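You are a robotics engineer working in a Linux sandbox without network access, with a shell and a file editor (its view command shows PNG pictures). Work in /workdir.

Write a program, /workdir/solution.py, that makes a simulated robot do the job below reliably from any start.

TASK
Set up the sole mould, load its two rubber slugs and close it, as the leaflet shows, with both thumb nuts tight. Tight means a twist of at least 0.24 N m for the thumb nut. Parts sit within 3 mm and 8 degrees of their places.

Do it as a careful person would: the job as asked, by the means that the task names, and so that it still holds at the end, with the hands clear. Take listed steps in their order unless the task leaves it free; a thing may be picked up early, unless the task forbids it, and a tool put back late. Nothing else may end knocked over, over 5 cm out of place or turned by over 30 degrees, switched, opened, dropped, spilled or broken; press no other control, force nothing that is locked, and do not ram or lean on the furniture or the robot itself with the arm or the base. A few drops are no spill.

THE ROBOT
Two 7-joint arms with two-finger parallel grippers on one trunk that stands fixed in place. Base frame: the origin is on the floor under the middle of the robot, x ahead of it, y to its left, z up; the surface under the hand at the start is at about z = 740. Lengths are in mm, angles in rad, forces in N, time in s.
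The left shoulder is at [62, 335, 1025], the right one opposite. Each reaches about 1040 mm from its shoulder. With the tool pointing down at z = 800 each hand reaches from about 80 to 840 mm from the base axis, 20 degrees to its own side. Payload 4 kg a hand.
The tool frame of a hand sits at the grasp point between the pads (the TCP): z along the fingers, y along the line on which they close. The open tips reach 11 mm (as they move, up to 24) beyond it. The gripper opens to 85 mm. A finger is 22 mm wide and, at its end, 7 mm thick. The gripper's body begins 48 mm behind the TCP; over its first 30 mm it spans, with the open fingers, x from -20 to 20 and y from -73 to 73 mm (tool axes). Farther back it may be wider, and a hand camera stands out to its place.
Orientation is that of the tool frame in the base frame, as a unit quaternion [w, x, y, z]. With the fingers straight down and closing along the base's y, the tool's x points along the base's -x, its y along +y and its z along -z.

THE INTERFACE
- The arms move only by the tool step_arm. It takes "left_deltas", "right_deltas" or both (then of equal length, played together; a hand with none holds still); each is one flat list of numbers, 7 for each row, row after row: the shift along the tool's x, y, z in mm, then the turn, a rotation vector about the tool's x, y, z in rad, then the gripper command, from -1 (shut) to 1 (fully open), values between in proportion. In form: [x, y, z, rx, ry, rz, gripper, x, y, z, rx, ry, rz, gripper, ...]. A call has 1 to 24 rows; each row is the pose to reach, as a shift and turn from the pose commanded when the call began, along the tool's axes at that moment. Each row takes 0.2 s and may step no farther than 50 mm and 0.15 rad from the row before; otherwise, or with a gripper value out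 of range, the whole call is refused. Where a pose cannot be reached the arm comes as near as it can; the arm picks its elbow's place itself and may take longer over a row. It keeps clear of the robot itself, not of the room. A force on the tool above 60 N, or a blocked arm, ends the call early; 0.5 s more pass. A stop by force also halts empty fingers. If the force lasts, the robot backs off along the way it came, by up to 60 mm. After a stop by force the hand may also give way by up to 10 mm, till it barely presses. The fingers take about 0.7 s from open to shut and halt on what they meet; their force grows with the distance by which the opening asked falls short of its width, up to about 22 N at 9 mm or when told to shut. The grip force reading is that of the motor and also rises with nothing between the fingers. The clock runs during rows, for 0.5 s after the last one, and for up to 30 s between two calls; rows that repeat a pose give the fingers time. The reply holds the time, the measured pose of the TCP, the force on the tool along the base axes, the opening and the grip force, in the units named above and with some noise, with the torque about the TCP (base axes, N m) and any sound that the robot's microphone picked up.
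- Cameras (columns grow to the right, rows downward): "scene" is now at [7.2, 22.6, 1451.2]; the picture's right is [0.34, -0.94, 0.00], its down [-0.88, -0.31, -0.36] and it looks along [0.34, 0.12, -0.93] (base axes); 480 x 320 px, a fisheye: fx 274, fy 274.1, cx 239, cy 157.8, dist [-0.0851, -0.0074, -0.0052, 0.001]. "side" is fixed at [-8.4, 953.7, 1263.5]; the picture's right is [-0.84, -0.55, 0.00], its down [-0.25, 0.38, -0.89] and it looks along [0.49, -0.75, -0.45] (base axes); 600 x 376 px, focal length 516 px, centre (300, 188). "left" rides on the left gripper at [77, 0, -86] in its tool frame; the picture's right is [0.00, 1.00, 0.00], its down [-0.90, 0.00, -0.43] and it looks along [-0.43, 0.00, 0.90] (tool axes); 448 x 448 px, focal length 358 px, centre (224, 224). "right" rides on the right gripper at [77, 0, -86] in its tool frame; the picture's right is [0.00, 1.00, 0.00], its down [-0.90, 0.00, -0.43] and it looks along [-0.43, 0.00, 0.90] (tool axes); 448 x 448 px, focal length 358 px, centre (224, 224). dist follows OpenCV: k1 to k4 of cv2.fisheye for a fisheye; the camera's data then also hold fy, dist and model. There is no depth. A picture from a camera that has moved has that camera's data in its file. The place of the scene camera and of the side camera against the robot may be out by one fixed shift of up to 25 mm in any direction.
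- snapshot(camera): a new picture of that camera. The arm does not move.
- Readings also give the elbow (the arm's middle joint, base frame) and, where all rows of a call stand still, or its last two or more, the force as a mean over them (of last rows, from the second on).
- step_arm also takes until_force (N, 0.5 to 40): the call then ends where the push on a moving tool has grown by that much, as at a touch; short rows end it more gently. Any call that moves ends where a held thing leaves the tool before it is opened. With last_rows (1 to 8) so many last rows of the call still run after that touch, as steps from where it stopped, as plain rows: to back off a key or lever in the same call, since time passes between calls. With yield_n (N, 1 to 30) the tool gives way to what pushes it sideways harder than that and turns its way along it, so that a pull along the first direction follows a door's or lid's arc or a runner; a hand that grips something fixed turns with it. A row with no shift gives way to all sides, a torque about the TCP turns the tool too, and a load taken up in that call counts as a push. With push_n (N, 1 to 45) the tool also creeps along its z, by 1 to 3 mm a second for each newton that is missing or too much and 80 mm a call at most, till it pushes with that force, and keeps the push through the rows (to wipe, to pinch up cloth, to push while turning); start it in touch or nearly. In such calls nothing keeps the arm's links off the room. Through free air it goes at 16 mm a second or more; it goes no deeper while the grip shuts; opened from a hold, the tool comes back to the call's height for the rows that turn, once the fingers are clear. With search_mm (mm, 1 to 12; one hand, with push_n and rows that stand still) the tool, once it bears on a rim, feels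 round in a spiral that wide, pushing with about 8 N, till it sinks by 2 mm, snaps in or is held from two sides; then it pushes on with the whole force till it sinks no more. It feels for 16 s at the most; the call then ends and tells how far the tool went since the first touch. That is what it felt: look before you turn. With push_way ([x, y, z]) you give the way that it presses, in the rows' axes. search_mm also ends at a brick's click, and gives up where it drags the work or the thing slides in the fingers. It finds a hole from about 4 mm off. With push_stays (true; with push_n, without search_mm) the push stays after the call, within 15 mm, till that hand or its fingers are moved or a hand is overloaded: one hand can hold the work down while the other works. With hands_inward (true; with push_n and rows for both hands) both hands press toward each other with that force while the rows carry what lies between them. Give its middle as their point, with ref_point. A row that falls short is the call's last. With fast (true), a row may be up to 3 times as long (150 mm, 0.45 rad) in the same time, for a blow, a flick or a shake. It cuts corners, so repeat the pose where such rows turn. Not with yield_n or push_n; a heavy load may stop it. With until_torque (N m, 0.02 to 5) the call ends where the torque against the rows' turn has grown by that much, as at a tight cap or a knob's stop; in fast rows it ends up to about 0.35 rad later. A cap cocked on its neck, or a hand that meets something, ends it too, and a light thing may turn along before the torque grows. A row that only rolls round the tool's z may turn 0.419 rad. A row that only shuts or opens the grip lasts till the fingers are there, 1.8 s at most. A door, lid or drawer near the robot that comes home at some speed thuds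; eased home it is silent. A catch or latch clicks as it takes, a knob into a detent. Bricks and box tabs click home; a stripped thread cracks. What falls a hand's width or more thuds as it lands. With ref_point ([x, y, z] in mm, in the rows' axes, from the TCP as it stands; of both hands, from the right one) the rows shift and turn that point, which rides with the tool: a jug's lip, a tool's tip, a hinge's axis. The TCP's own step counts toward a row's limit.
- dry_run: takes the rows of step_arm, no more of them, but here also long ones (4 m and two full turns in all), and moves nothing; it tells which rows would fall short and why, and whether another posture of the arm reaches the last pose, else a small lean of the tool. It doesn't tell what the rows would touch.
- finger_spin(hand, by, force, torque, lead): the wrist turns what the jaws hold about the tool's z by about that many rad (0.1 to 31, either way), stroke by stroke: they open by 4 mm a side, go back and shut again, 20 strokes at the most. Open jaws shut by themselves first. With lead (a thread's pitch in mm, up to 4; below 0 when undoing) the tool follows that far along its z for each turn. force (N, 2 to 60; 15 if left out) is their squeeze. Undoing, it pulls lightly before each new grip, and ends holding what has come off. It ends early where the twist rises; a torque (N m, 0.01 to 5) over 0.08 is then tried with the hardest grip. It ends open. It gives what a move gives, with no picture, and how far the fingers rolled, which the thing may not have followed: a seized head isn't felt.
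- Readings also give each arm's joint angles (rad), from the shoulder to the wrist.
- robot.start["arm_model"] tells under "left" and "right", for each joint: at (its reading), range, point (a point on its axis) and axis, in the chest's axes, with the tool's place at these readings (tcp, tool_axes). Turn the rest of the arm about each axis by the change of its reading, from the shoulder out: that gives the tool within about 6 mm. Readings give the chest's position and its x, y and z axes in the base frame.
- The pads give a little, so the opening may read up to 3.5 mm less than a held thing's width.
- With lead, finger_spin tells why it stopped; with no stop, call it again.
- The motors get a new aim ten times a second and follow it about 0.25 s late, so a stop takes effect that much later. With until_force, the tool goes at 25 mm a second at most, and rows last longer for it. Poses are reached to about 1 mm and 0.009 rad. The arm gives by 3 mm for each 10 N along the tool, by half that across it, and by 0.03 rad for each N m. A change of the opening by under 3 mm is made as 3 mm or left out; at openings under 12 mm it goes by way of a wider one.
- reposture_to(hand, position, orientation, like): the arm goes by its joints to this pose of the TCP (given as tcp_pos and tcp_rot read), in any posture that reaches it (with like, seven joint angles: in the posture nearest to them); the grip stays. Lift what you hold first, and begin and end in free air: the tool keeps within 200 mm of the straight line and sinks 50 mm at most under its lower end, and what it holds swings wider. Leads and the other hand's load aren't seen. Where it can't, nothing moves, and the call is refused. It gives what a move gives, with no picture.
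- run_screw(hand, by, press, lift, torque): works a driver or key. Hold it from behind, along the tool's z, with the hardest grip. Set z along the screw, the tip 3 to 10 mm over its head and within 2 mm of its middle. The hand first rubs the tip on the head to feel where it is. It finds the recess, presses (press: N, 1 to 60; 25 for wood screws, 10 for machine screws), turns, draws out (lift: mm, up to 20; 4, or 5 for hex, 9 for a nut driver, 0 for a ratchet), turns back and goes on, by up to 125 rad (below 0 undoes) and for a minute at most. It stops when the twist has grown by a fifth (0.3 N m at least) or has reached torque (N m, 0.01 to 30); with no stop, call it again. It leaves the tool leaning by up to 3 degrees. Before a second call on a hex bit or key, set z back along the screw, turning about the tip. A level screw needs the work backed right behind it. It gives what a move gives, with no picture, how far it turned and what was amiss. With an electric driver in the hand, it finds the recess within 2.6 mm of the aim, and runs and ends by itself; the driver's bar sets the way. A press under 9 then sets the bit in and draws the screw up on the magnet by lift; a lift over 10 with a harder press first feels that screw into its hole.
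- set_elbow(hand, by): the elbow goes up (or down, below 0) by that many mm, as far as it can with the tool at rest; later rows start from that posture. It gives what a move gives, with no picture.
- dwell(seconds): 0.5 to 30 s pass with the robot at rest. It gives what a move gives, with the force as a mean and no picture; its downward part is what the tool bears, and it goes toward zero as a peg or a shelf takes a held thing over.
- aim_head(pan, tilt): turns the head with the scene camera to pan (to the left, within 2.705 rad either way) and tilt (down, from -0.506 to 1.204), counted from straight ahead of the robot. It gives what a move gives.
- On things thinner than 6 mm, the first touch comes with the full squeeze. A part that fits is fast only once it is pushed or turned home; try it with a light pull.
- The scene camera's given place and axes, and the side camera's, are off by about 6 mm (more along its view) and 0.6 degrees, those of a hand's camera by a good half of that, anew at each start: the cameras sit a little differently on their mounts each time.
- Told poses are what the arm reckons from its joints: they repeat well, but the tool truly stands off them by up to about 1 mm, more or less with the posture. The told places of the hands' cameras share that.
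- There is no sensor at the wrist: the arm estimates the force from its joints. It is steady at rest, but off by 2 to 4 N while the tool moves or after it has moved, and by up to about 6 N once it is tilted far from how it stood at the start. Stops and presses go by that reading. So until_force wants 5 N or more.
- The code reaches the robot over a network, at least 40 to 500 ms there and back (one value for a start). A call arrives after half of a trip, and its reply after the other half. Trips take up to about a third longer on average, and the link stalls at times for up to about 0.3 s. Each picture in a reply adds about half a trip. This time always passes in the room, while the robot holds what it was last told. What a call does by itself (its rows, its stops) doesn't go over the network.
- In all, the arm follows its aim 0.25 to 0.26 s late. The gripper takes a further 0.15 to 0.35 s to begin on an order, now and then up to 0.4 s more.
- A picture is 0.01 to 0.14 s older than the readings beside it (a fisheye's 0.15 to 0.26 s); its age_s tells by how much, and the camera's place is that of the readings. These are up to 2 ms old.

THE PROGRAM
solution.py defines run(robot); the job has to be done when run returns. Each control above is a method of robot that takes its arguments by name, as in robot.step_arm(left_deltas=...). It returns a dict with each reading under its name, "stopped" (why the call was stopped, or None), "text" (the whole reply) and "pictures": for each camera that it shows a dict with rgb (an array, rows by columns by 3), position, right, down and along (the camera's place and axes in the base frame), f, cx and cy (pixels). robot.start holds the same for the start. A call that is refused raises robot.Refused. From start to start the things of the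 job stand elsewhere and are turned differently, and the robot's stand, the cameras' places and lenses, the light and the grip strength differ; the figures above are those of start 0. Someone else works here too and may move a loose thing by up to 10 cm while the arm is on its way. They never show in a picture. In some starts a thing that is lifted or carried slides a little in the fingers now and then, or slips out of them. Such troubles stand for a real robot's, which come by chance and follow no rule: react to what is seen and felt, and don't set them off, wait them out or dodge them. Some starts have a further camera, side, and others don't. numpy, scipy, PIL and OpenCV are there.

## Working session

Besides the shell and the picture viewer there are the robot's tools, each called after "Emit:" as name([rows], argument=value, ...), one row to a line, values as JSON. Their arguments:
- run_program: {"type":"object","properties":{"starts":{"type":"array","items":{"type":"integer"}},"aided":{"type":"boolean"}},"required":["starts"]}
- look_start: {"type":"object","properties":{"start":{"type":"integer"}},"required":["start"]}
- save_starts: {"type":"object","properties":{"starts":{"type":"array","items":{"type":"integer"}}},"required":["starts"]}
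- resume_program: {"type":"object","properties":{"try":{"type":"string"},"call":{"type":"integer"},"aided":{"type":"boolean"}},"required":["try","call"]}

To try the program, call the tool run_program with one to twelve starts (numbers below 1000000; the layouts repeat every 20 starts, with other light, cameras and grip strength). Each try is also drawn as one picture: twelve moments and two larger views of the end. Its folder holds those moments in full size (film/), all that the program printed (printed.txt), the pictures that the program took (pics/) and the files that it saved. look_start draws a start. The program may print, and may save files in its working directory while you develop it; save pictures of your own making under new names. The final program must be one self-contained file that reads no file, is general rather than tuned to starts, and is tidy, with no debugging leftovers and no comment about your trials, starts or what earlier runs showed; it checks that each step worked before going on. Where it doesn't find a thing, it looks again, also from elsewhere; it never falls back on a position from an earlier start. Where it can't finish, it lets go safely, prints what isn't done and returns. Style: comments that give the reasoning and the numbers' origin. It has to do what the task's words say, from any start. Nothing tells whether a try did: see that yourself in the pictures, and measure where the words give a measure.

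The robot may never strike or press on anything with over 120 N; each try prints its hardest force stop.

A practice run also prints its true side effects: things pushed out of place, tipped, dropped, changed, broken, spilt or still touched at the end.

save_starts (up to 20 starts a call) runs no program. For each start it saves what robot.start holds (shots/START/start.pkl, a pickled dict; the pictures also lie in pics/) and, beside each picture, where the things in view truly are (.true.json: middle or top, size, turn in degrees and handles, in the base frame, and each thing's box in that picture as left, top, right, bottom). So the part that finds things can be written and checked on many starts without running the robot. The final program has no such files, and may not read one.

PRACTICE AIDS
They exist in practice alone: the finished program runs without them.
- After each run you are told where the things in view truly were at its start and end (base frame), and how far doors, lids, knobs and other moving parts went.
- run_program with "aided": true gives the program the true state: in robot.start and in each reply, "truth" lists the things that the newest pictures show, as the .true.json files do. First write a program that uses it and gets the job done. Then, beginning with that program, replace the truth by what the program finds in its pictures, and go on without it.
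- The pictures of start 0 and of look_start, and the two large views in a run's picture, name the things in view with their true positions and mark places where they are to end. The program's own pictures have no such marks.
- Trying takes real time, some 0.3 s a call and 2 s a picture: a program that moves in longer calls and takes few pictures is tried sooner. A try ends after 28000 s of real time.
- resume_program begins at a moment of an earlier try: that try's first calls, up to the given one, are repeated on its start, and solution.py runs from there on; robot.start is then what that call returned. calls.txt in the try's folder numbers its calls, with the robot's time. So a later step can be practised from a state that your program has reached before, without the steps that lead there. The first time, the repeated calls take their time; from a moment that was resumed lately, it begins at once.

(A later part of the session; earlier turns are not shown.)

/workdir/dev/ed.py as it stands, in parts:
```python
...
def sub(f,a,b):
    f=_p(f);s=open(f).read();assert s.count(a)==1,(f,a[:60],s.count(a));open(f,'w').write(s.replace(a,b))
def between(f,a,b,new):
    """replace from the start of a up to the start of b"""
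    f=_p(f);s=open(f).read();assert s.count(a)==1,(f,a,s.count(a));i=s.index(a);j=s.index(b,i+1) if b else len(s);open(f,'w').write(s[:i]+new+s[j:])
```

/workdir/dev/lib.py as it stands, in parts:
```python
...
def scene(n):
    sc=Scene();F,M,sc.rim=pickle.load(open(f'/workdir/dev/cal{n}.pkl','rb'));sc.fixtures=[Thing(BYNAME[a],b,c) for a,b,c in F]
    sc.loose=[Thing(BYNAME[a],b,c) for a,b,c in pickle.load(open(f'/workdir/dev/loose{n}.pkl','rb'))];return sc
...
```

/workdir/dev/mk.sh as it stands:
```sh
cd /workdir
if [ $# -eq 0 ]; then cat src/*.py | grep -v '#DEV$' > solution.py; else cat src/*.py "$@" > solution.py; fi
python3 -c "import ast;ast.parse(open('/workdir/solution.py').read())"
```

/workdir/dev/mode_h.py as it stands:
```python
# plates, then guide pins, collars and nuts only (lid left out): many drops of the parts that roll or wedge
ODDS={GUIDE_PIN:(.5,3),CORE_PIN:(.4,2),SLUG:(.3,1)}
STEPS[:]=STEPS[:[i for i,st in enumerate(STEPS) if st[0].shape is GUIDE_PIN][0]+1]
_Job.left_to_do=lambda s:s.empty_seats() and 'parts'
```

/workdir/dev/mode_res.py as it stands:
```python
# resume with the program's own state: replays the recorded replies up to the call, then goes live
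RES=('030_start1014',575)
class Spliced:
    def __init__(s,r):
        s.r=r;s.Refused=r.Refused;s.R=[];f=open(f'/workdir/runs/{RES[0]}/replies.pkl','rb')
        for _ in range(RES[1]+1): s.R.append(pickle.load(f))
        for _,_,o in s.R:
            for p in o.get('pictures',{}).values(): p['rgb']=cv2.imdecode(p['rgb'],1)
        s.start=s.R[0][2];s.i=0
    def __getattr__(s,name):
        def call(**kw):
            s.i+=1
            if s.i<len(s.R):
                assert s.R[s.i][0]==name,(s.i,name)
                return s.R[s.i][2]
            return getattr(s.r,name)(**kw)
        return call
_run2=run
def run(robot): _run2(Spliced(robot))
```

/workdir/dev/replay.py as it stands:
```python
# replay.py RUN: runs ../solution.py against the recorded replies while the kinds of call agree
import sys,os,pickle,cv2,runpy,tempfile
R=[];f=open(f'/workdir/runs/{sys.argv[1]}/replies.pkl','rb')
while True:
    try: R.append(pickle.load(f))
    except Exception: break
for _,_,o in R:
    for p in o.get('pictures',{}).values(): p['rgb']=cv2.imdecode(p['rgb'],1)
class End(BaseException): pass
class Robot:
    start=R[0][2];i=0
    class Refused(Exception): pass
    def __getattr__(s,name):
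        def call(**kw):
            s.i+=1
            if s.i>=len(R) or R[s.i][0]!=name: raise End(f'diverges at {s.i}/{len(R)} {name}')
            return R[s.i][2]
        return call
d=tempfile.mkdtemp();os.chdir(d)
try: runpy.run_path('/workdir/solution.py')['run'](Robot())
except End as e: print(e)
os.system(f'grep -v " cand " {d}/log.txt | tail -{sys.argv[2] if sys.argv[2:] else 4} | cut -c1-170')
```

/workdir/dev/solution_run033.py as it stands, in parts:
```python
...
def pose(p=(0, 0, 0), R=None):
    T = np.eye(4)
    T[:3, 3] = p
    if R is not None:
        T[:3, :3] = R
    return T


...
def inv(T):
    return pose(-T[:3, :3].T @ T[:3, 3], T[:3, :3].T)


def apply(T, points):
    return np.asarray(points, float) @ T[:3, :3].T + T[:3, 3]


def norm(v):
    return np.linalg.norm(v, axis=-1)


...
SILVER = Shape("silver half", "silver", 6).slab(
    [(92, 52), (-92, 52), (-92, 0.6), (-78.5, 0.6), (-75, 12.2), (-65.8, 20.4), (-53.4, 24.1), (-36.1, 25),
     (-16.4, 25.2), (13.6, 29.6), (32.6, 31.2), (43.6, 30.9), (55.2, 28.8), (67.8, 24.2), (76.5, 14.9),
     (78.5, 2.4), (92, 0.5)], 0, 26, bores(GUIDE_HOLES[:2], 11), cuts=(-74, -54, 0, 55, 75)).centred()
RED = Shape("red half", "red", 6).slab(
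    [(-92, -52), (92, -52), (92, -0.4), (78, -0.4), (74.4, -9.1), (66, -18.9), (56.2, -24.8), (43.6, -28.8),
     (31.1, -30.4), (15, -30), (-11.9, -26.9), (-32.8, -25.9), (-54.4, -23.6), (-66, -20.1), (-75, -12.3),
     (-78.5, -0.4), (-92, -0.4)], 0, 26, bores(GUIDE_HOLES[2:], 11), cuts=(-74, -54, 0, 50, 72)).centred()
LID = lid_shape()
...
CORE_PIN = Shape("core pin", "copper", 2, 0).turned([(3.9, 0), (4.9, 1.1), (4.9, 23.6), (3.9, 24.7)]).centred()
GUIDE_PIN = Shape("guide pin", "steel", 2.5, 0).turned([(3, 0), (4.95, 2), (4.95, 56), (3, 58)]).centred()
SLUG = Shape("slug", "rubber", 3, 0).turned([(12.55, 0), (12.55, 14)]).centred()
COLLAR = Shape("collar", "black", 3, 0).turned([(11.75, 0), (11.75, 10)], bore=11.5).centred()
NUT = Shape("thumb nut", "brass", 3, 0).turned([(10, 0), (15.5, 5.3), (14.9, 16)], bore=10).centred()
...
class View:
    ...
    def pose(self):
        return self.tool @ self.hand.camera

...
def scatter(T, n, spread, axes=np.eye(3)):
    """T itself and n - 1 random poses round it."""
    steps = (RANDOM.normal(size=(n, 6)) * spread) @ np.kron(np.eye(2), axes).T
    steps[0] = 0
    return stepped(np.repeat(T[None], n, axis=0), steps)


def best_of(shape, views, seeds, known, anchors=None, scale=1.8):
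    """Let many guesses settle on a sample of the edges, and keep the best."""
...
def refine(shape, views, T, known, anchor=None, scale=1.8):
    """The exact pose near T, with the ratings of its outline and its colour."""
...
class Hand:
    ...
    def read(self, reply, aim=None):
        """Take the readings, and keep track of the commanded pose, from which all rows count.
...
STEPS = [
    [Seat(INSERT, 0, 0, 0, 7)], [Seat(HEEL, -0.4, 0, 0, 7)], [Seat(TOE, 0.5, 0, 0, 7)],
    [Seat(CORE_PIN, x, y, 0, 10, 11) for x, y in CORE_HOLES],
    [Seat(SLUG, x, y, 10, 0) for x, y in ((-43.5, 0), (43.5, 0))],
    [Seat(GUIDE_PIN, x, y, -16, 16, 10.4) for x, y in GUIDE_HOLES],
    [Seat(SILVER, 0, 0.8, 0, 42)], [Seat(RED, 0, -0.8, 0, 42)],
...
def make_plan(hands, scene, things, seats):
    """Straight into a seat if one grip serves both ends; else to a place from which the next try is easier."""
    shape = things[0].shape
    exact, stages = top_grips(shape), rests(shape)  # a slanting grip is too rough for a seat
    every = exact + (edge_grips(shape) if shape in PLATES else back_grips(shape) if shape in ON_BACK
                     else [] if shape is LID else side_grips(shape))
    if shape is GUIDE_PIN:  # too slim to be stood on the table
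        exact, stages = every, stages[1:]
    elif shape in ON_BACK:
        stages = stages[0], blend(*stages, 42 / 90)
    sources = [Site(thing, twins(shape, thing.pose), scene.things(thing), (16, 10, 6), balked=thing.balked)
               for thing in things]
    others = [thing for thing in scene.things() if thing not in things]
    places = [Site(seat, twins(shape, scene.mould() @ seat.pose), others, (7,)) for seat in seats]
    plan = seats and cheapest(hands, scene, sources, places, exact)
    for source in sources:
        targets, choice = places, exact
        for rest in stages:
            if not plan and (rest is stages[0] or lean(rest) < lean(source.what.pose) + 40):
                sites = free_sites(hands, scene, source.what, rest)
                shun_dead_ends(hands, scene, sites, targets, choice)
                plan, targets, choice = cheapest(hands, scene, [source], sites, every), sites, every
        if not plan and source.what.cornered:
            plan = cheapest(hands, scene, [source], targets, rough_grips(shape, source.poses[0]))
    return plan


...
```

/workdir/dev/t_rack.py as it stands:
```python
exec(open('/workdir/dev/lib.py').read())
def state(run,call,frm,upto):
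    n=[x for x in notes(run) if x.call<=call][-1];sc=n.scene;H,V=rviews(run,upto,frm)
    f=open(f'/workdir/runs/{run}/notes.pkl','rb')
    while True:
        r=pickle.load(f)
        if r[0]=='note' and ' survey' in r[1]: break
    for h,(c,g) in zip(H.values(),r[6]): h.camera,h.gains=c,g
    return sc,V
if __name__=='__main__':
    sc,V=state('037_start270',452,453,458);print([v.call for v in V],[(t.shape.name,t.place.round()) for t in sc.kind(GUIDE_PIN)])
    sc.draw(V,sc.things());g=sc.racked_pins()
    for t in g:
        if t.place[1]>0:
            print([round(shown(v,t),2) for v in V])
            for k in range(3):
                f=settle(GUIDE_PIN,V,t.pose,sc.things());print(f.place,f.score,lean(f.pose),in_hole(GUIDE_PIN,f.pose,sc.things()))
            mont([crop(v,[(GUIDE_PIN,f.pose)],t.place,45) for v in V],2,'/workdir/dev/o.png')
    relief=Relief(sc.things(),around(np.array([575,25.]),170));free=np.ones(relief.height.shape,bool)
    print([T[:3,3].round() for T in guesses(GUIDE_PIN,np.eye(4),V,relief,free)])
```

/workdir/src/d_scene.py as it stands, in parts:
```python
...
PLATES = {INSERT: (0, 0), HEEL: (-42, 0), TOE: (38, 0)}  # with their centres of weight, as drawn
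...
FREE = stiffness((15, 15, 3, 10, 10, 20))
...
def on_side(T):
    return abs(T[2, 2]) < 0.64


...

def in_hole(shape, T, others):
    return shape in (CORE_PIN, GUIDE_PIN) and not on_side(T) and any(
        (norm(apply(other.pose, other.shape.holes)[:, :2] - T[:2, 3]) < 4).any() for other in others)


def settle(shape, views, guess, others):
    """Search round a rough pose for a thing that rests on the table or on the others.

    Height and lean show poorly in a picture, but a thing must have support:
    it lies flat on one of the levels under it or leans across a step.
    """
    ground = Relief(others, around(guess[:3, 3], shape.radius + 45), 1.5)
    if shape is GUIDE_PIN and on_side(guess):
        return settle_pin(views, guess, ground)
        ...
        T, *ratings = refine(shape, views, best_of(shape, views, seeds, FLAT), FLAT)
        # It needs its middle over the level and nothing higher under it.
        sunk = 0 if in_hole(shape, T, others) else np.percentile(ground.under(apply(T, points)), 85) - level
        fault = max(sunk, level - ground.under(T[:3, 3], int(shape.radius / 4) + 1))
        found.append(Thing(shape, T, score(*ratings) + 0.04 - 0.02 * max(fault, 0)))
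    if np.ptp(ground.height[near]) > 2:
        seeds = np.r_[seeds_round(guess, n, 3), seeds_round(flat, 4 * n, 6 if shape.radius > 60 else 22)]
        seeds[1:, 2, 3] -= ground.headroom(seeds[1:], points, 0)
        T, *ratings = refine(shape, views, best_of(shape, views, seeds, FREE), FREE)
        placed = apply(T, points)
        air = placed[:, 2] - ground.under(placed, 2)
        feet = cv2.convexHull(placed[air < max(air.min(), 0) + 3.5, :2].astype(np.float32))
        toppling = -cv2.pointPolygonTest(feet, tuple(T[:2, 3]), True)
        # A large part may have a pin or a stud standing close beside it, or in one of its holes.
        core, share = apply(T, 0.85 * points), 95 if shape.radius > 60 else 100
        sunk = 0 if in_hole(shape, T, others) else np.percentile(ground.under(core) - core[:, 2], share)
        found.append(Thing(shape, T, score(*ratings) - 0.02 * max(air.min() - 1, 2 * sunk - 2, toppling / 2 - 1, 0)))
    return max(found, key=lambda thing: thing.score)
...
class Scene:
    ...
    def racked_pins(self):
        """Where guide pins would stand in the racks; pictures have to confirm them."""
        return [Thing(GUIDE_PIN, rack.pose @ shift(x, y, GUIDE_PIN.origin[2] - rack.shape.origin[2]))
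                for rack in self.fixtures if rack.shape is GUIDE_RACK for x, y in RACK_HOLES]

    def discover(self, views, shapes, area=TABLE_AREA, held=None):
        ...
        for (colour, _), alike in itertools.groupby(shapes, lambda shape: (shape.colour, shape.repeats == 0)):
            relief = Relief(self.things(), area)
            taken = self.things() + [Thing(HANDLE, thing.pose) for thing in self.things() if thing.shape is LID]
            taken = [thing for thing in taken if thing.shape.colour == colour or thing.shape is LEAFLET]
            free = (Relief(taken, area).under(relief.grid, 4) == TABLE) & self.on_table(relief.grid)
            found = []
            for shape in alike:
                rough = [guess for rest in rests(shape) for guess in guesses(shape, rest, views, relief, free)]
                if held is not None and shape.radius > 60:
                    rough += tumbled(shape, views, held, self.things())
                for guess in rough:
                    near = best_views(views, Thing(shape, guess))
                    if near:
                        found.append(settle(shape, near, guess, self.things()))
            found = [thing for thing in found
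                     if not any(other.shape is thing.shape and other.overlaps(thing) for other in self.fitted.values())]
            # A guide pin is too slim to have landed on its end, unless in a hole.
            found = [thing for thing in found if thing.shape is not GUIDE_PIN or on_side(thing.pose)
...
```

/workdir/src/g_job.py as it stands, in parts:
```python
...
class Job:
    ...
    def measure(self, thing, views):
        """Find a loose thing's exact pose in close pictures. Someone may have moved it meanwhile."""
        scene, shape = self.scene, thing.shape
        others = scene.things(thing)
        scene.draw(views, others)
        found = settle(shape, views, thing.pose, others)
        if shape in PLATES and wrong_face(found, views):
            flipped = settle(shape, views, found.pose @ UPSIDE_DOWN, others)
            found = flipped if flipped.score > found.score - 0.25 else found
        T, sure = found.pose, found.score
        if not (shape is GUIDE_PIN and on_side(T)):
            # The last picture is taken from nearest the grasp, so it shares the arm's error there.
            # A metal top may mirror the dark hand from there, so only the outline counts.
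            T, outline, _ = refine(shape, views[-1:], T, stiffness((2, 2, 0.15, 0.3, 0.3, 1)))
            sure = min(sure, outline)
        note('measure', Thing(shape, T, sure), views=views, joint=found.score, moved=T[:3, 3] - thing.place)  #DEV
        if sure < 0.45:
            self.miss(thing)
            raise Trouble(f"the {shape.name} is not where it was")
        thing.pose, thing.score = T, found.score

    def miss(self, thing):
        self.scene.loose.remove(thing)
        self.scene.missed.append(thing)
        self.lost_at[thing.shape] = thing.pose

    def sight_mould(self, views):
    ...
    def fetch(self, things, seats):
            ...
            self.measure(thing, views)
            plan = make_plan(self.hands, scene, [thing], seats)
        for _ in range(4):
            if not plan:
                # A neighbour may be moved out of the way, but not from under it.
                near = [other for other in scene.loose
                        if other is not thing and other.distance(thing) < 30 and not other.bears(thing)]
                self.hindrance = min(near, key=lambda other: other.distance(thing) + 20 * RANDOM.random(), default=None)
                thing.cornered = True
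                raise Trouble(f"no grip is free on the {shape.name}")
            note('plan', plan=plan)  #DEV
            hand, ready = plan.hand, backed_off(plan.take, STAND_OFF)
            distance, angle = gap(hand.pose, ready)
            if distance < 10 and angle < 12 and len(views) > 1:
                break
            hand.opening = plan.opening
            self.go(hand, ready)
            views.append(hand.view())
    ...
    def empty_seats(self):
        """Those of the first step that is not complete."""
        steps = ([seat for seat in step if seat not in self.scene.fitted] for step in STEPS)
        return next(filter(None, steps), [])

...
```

View /workdir/dev/o.png

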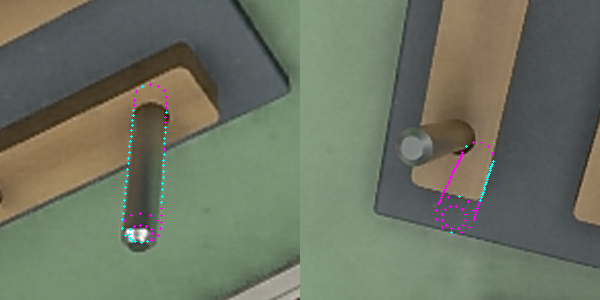

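```bash
cd /workdir && cp -r src src_ctx13 && grep -n "^def scatter" -A 8 src/*.py | cut -d- -f3- | cut -c1-130; python3 - <<'E'
exec(open('dev/ed.py').read())
between('src/d_scene.py','def in_hole(shape, T, others):','def settle(shape','''def foot(shape, T):
    """The point of a standing pin that a rack's hole holds: on its axis, 6 mm from the lower end."""
    return T[:3, 3] - T[:3, 2] * np.sign(T[2, 2]) * (shape.size[2] / 2 - 6)


def in_hole(shape, T, others):
    return shape in (CORE_PIN, GUIDE_PIN) and not on_side(T) and any(
        (norm(apply(other.pose, other.shape.holes)[:, :2] - foot(shape, T)[:2]) < 4).any() for other in others)


''')
sub('src/d_scene.py','''        T, *ratings = refine(shape, views, best_of(shape, views, seeds, FREE), FREE)
''','''        if shape is GUIDE_PIN and in_hole(shape, guess, others) and all(thing.score < 0.7 for thing in found):
            pivot = pose(foot(shape, guess))  # one that has fallen back into its rack leans by up to 10 degrees
            seeds = scatter(pivot, 8 * n, (1, 1, 0, 6, 6, 0)) @ inv(pivot) @ guess
        T, *ratings = refine(shape, views, best_of(shape, views, seeds, FREE), FREE)
''')
sub('src/d_scene.py','''                if held is not None and shape.radius > 60:
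''','''                if shape is GUIDE_PIN:
                    rough += [pin.pose for pin in self.racked_pins() if not any(map(pin.overlaps, self.loose))]
                if held is not None and shape.radius > 60:
''')
sub('src/g_job.py','''        if sure < 0.45:
            self.miss(thing)
''','''        if sure < 0.45:
            self.miss(thing, misled=not thing.balked)  # what the fingers were at may only have turned
''')
sub('src/g_job.py','''    def miss(self, thing):
        self.scene.loose.remove(thing)
        self.scene.missed.append(thing)
        self.lost_at[thing.shape] = thing.pose
''','''    def miss(self, thing, misled):
        self.scene.loose.remove(thing)
        self.lost_at[thing.shape] = thing.pose
        if misled:
            self.scene.missed.append(thing)
''')
sub('src/g_job.py','''                self.miss(thing)
''','''                self.miss(thing, misled=True)
''')
E
grep -n "\bfoot\b" src/*.py | cut -c1-150; python3 dev/t_rack.py;  L=runs/037_start277/log.txt; n=$(grep -n "INJECT what=guide" $L | tail -1 | cut -d: -f1); tail -n +$n $L | grep -v " mould \| near \|seated\|unseen\| base " | cut -c1-150 | head -50
```

```text
src/c_vision.py:289:def scatter(T, n, spread, axes=np.eye(3)):
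    """T itself and n - 1 random poses round it."""
    steps = (RANDOM.normal(size=(n, 6)) * spread) @ np.kron(np.eye(2), axes).T
    steps[0] = 0
    return stepped(np.repeat(T[None], n, axis=0), steps)


def best_of(shape, views, seeds, known, anchors=None, scale=1.8):
    """Let many guesses settle on a sample of the edges, and keep the best."""
src/b_shapes.py:113:        """A round piece from its profile of (radius, z), foot first."""
src/b_shapes.py:189:    """A 420 x 300 card that leans back at 60 degrees on a flat foot.
src/b_shapes.py:192:    table that must show just round its foot.
src/d_scene.py:269:def foot(shape, T):
src/d_scene.py:276:        (norm(apply(other.pose, other.shape.holes)[:, :2] - foot(shape, T)[:2]) < 4).any() for other in others)
src/d_scene.py:311:            pivot = pose(foot(shape, guess))  # one that has fallen back into its rack leans by up to 10 degrees
src/g_job.py:276:        foot = shape.corners[shape.corners[:, 2] < 1.5 - shape.size[2] / 2]
src/g_job.py:298:            underside = abs(apply(held, foot * (1, 1, np.sign(held[2, 2])))[:, 2] - plan.goal[2, 3] + shape.size[2] / 2)
[454, 458] [('guide pin', array([575., -38., 778.])), ('guide pin', array([ 575., -102.,  778.])), ('guide pin', array([ 575., -166.,  778.]))]
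[np.float64(1.0), np.float64(1.0)]
[577.82  23.16 777.69] 0.8152774533350352 11.607941489384977 True
[577.82  23.17 777.69] 0.8219225379642923 11.577925785211283 True
[577.82  23.16 777.7 ] 0.8230156638065236 11.596687038570812 True
[array([531., -37., 778.]), array([654., 173., 769.]), array([675., 110., 785.]), array([687., 110., 806.]), array([636., 182., 769.]), array([678., -22., 769.]), array([615., 125., 769.]), array([609., 188., 769.]), array([660., 140., 769.]), array([678.,  -4., 774.])]
520 1115s INJECT what=guide pin at=[618.3 126.3 825.2] k=11 of=30
523 1118s TROUBLE text=the guide pin left the fingers
528 1128s cand guide pin s0.82 [614.6 18.1 745.0] t90
528 1128s cand guide pin s0.64 [524.8 78.0 761.0] t90
533 1142s measure guide pin s0.88 [615.2 17.1 745.0] t90 tru[0.22 0.11 0]t90 joint=0.88 moved=[0.66 -1.0 0]
536 1154s plan left guide pin c7.4 p90 o16 RELAY[408.0 -62.0]
538 1159s measure guide pin s0.94 [614.3 17.6 745.0] t90 tru[-0.69 0.59 0]t90 joint=0.94 moved=[-0.91 0.48 0]
538 1159s plan left guide pin c7.3 p90 o16 RELAY[426.0 -62.0]
541 1172s grasp guide pin s1.00 tru[-0.69 0.59 0]t90 short=0.72 width=57.9 want=58.0 force=[-0.8 0.9 1.3]
544 1176s load guide pin s0.80 tru[-0.4 -0.08 0.22]t90 rated=[0.8 0.8] off=[0.85 -0.05 0.08 0.04 -0 -0.09]
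547 1183s down err=[0.3 -0.56 0.03] force=[-0.2 1.9 0.9] width=57.9
560 1206s plan right guide pin c6.0 p45 o16 seat[530.0 196.0]
562 1212s measure guide pin s0.81 [425.6 -63.0 753.9] t90 tru[-0.4 0.01 -0.06]t90 joint=0.81 moved=[-0.7 -0.44 0.02]
562 1212s plan right guide pin c5.3 p45 o16 seat[530.0 196.0]
566 1220s grasp guide pin s1.00 tru[-0.4 0.01 -0.06]t90 short=0.73 width=9.6 want=9.9 force=[-1.6 -0.8 1.1]
571 1231s load guide pin s0.92 tru[-0.23 0.08 0.87]t1 rated=[0.89 0.92] off=[0 0.02 -0.16 0 0.04 0.03]
571 1231s rim off=[-0.02 0.06 0] seen=0.33 fits=0.31
574 1238s down err=[0.04 -0.21 0.29] force=[-1.6 0.1 3.8] width=9.6
588 1265s measure guide pin s0.51 [849.4 149.2 745.0] t90 joint=0.51 moved=[0.75 -1.7 0]
588 1265s TROUBLE text=no grip is free on the guide pin
593 1278s measure guide pin s0.53 [849.5 151.1 745.0] t90 joint=0.53 moved=[0.11 1.9 0]
593 1278s TROUBLE text=no grip is free on the guide pin
598 1293s measure guide pin s0.50 [849.2 153.6 745.0] t90 joint=0.5 moved=[-0.35 2.5 0]
598 1293s TROUBLE text=no grip is free on the guide pin
602 1306s measure guide pin s0.32 [844.3 158.6 784.2] t128 joint=0.32 moved=[-4.9 4.9 39.2]
602 1306s TROUBLE text=the guide pin is not where it was
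610 1319s cand guide pin s0.63 [846.1 467.2 745.0] t90
614 1327s measure guide pin s0.40 [847.2 470.2 745.0] t90 joint=0.4 moved=[1.1 3.0 0]
627 1361s cand guide pin s0.44 [774.6 72.0 745.0] t90
627 1361s cand guide pin s0.42 [747.0 68.7 745.0] t90
627 1361s cand guide pin s0.41 [787.5 68.8 745.0] t90
644 1413s cand guide pin s0.84 [523.5 78.1 761.0] t90
649 1426s measure guide pin s0.76 [522.8 79.4 761.0] t90 tru[0.8 1.4 -1.0]t90 joint=0.76 moved=[-0.71 1.3 0]
651 1430s plan left guide pin c7.7 p55 o16 seat[450.0 344.0]
654 1440s measure guide pin s0.88 [523.4 78.9 761.0] t90 tru[1.4 0.92 -1.0]t90 joint=0.88 moved=[0.65 -0.46 0]
654 1440s plan left guide pin c7.5 p55 o16 seat[450.0 344.0]
657 1448s grasp guide pin s1.00 tru[1.4 0.92 -1.0]t90 short=0.43 width=9.6 want=9.9 force=[-1.2 -1.8 -0.4]
661 1457s load guide pin s0.75 tru[0.35 0.32 0.07]t0 rated=[0.59 0.75] off=[-0.32 -0.06 -1.2 0.02 -3.4 -0.19]
661 1457s rim off=[-0.4 -0.13 -0] seen=1.0 fits=0.9
664 1462s binds err=[0.17 0.37 13.9] force=[-0.2 1.2 0.3]
665 1465s down err=[-0.33 -0.93 -0.01] force=[-1.4 -0.4 7.9] width=9.6
676 1488s END real=1199.0 cpu=145.5
```

View /workdir/dev/o.png

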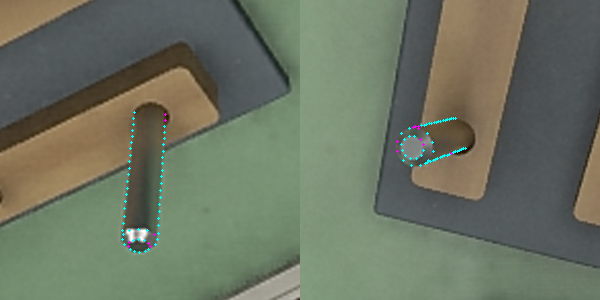

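```bash
cd /workdir && sed -i 's/^def foot(shape, T)/def pin_foot(shape, T)/; s/- foot(shape, T)\[:2\]/- pin_foot(shape, T)[:2]/; s/pivot = pose(foot(shape, guess))  # one that has fallen back into its rack leans by up to 10 degrees/pivot = pose(pin_foot(shape, guess))  # one that has fallen back into its rack may lean by 12 degrees/' src/d_scene.py && python3 - <<'E'
exec(open('dev/ed.py').read())
sub('src/g_job.py','''                thing.cornered = True
''','''                if thing.cornered and thing.score < 0.6:  # so faint, it may be a mere likeness
                    self.miss(thing, misled=True)
                thing.cornered = True
''')
E
sed -i "s/^RES=.*/RES=('037_start270',452)/" dev/mode_res.py; sh dev/mk.sh dev/tail.py dev/inject.py dev/mode_h.py; python3 dev/replay.py 037_start270 12;  sh dev/mk.sh dev/tail.py dev/inject.py dev/mode_h.py dev/mode_res.py; sed -n 452p runs/037_start270/calls.txt; wc -l runs/037_start270/calls.txt
```

```text
435 974s plan right guide pin c1.9 p0 o16 seat[450.0 147.0]
437 979s measure guide pin s0.85 [574.7 26.1 778.0] t0 tru[-0.27 0.07 -0.01]t0 joint=0.85 moved=[-0.46 -0.18 -0.05]
437 979s plan right guide pin c1.8 p0 o16 seat[450.0 147.0]
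441 988s grasp guide pin s1.00 tru[-0.27 0.07 -0.01]t0 short=1.1 width=10.0 want=9.9 force=[1.4 0.3 1.1]
443 991s INJECT what=guide pin at=[575.2 25.3 864.9] k=2 of=13
446 995s TROUBLE text=the guide pin left the fingers
452 1010s base base s0.90 moved=[0.58 0.02]
452 1010s unseen guide pin s0.11 ratings=[0.19 0.21]
452 1010s unseen guide pin s0.12 ratings=[0.2 0.24]
452 1010s unseen guide pin s0.19 ratings=[0.21 0.42]
452 1010s unseen guide pin s0.20 ratings=[0.21 0.47]
459 1032s END real=66.0 cpu=66.2
the core pin left the fingers; trying again
the core pin left the fingers; trying again
the slug left the fingers; trying again
the guide pin left the fingers; trying again
diverges at 460/621 step_arm
452 1010.1 s snapshot
620 runs/037_start270/calls.txt
```

Emit:
resume_program(try="037_start270", call=452, aided=true)

```text
start 270: the program ran to its end; ended at 1242 s after 92 calls; force stops 0; side effects: none; picture: runs/038_start270/film.png
truly, at the start (base frame, mm): guide pin middle [575.0, 26.0, 778.0], turned -90.0 degrees; guide pin middle [575.0, -38.0, 778.0], turned -90.0 degrees; guide pin middle [575.0, -102.0, 778.0], turned -90.0 degrees; guide pin middle [575.0, -166.0, 778.0], turned -90.0 degrees; core pin middle [608.0, 251.0, 752.0], turned 142.0 degrees; core pin middle [349.0, 90.0, 752.0], turned -106.0 degrees; core pin middle [520.0, -102.0, 761.0], turned -90.0 degrees; core pin middle [520.0, -166.0, 761.0], turned -90.0 degrees; heel tread plate middle [453.0, 45.0, 754.0], turned 138.0 degrees; size insert middle [476.0, -54.0, 754.0], turned -89.0 degrees; toe tread plate middle [448.0, -153.0, 754.0], turned -90.0 degrees; rubber slug middle [330.0, 179.0, 747.0], turned -95.0 degrees; rubber slug middle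 [371.0, 49.0, 756.0], turned 107.0 degrees; red cavity half middle [342.0, 421.0, 762.0], turned -77.0 degrees; silver cavity half middle [435.0, 502.0, 762.0], turned 88.0 degrees; mould lid middle [538.0, 510.0, 778.0], turned -90.0 degrees
truly, at the end (base frame, mm): guide pin middle [530.0, 294.0, 777.0], turned -84.0 degrees; guide pin middle [450.0, 146.0, 777.0], turned -82.0 degrees; guide pin middle [530.0, 146.0, 777.0], turned -90.0 degrees; guide pin middle [450.0, 294.0, 777.0], turned 20.0 degrees; core pin middle [491.0, 243.0, 776.0], turned 142.0 degrees; core pin middle [490.0, 199.0, 776.0], turned -116.0 degrees; core pin middle [490.0, 287.0, 776.0], turned -40.0 degrees; heel tread plate middle [490.0, 266.0, 769.0], turned -90.0 degrees; size insert middle [489.0, 220.0, 769.0], turned -90.0 degrees; toe tread plate middle [491.0, 175.0, 769.0], turned -90.0 degrees; rubber slug middle [489.0, 178.0, 781.0], turned -102.0 degrees; rubber slug middle [491.0, 263.0, 781.0], turned 164.0 degrees; red cavity half middle [342.0, 421.0, 762.0], turned -77.0 degrees; silver cavity half middle [435.0, 502.0, 762.0], turned 88.0 degrees; mould lid middle [538.0, 510.0, 778.0], turned -90.0 degrees; clamp collar middle [354.0, -217.0, 749.0], turned 124.0 degrees
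the core pin left the fingers; trying again
the core pin left the fingers; trying again
the slug left the fingers; trying again
the guide pin left the fingers; trying again
The mould is loaded and closed, and both thumb nuts are tight.
```

```bash
cd /workdir; awk '$1>452' runs/038_start270/log.txt | grep -v " mould \| near \|unseen\| base " | cut -c1-150 | head -70
```

```text
458 1056s cand guide pin s0.82 [577.9 23.0 777.5] t11
462 1066s measure guide pin s0.88 [578.0 22.9 778.7] t11 tru[0.02 -0.12 0.68]t11 joint=0.88 moved=[0.14 -0.1 1.1]
462 1066s seated size insert s0.71 tru[-0.05 0.57 0.38]t0 off=[-0.1 -0.68 0.35] turn=[0.13 0.17 -0.24] ratings=[0.71 0.87]
462 1066s seated heel plate s0.86 tru[-0.24 0.16 -0.39]t0 off=[-0.27 0.26 -0.41] turn=[0.07 0.35 -0.14] ratings=[0.86 0.91]
462 1066s seated toe plate s0.91 tru[-0.67 0.49 0.05]t0 off=[-0.6 0.34 0.03] turn=[0.27 -0.31 -0.3] ratings=[0.91 0.92]
462 1066s seated core pin s0.78 tru[-1.5 -0.54 0.89]t0 off=[0.03 -0.48 0.51] turn=[-0.41 -0.21 -0.02] ratings=[0.78 0.53]
462 1066s seated core pin s0.80 off=[0.04 0.07 0.23] turn=[-0.15 0.68 -0.02] ratings=[0.8 0.84]
462 1066s seated core pin s0.74 tru[0.25 0.43 0.11]t0 off=[0.06 0.35 -0.26] turn=[-0.04 0.15 -0.02] ratings=[0.74 0.85]
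462 1066s seated core pin s0.78 off=[-0.35 0.26 0.04] turn=[0.09 -0.77 -0.02] ratings=[0.78 0.53]
462 1066s seated slug s0.78 tru[0.75 0.81 -0.99]t0 off=[0.17 1.8 -1.0] turn=[0.51 -0.53 -0.02] ratings=[0.78 0.97]
462 1066s seated slug s0.76 tru[0.26 -0.06 0.19]t0 off=[-0.96 -0.63 0.17] turn=[-0.11 0.8 -0.02] ratings=[0.76 0.96]
464 1072s plan right guide pin c1.8 p0 o16 seat[450.0 147.0]
466 1077s measure guide pin s0.84 [574.9 -37.8 778.0] t0 tru[-0.14 0.18 0]t0 joint=0.9 moved=[-0.26 -0.08 -0.04]
466 1077s plan right guide pin c1.8 p0 o16 seat[450.0 147.0]
469 1084s grasp guide pin s1.00 tru[-0.14 0.18 0]t0 short=0.39 width=10.0 want=9.9 force=[-0.8 0.3 0.3]
473 1091s load guide pin s0.90 tru[0.2 0.14 -0.47]t0 rated=[0.9 0.9] off=[0.09 0.02 -0.02 -0.01 0.16 0]
473 1091s rim off=[0.14 0.09 0] seen=0.63 fits=0.59
476 1098s down err=[-0.27 0.23 0.1] force=[-1.2 -1.6 4.4] width=10.0
479 1102s seated guide pin s0.83 tru[-0.06 0.27 -0.09]t0 off=[-0.14 0.03 -0.07] turn=[0.13 0.05 0.03] ratings=[0.83 1]
484 1112s plan right guide pin c2.5 p0 o16 seat[530.0 147.0]
486 1117s measure guide pin s0.81 [575.0 -101.2 778.6] t0 tru[0.04 0.8 0.62]t0 joint=0.82 moved=[-0 0.54 0.58]
486 1117s plan right guide pin c2.3 p0 o16 seat[530.0 147.0]
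489 1125s grasp guide pin s1.00 tru[0.04 0.8 0.62]t0 short=0.52 width=10.0 want=9.9 force=[-0.6 0.8 -0.5]
492 1130s load guide pin s0.87 tru[0.4 0.64 0.86]t1 rated=[0.87 0.87] off=[-0.23 0.02 -0.03 -0.13 -0.27 -0.02]
492 1130s rim off=[0.37 0.24 -0] seen=0.7 fits=0.65
495 1137s down err=[0.3 0.34 0.77] force=[-1.4 -0.3 4.6] width=10.0
499 1142s seated guide pin s0.89 tru[-0.26 0.38 0.01]t0 off=[-0.17 0.4 0.05] turn=[0.25 0.34 -0.06] ratings=[0.89 1]
508 1162s plan left guide pin c3.0 p0 o16 seat[531.0 295.0]
510 1168s measure guide pin s0.86 [578.6 24.0 777.8] t12 tru[0.59 0.97 -0.19]t11 joint=0.88 moved=[0.58 1.1 -0.87]
510 1168s plan left guide pin c2.3 p0 o16 seat[531.0 295.0]
513 1175s grasp guide pin s1.00 tru[0.59 0.97 -0.19]t11 short=0.43 width=10.0 want=9.9 force=[0.2 2.0 1.5]
517 1183s load guide pin s0.72 tru[0.23 0.41 -0.12]t0 rated=[0.72 0.71] off=[0.17 0.08 0.1 -0.02 -0.04 -0]
517 1183s rim off=[0.34 -0.29 -0] seen=0.7 fits=0.69
520 1190s down err=[0.02 -0.14 -0.06] force=[-2.2 1.4 6.4] width=10.0
523 1194s seated guide pin s0.72 tru[-0.03 0.9 -0.25]t0 off=[0.12 -0.08 -0.17] turn=[-0.74 -0.23 0.07] ratings=[0.72 0.81]
527 1203s plan left guide pin c3.5 p14 o16 seat[451.0 295.0]
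529 1208s measure guide pin s0.81 [575.8 -165.2 777.9] t0 tru[0.83 0.83 -0.1]t0 joint=0.81 moved=[0.86 0.57 -0.15]
529 1208s plan left guide pin c3.2 p14 o16 seat[451.0 295.0]
532 1216s grasp guide pin s1.00 tru[0.83 0.83 -0.1]t0 short=0.45 width=10.0 want=9.9 force=[-1.9 0.9 0.9]
537 1227s load guide pin s0.83 tru[0.93 0.48 0.26]t0 rated=[0.83 0.54] off=[-0.08 0.11 -0 0.01 0.04 0.02]
537 1227s rim off=[0.23 0.39 -0] seen=0.59 fits=0.56
540 1234s down err=[-0.1 -0.39 0.05] force=[-0.2 2.6 1.3] width=10.0
543 1238s seated guide pin s0.86 tru[-0.06 0.93 0.04]t0 off=[-0.48 -0.2 0.15] turn=[0.19 0.43 0.04] ratings=[0.86 0.99]
544 1242s END real=223.3 cpu=78.1
```

```bash
cd /workdir; cat > dev/mode_n.py <<'E'
# halves onwards, no tightening: drops of collars and nuts above all
ODDS={SILVER:(.25,1),RED:(.25,1),LID:(.25,1),COLLAR:(.6,2),NUT:(.6,2)}
STEPS[:]=STEPS[[i for i,st in enumerate(STEPS) if st[0].shape is GUIDE_PIN][0]:]
_Job.left_to_do=lambda s:s.empty_seats() and 'parts'
_survey3=_Job.survey
def survey(s):
    _survey3(s);s.scene.fixtures+=[t for t in s.scene.loose if t.shape in(CORE_PIN,SLUG,*PLATES)];s.scene.loose=[t for t in s.scene.loose if t not in s.scene.fixtures]
E
sed -i '/^_survey3/,$d' dev/mode_n.py; sh dev/mk.sh dev/tail.py dev/inject.py dev/mode_n.py
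```

```text
(no output)
```

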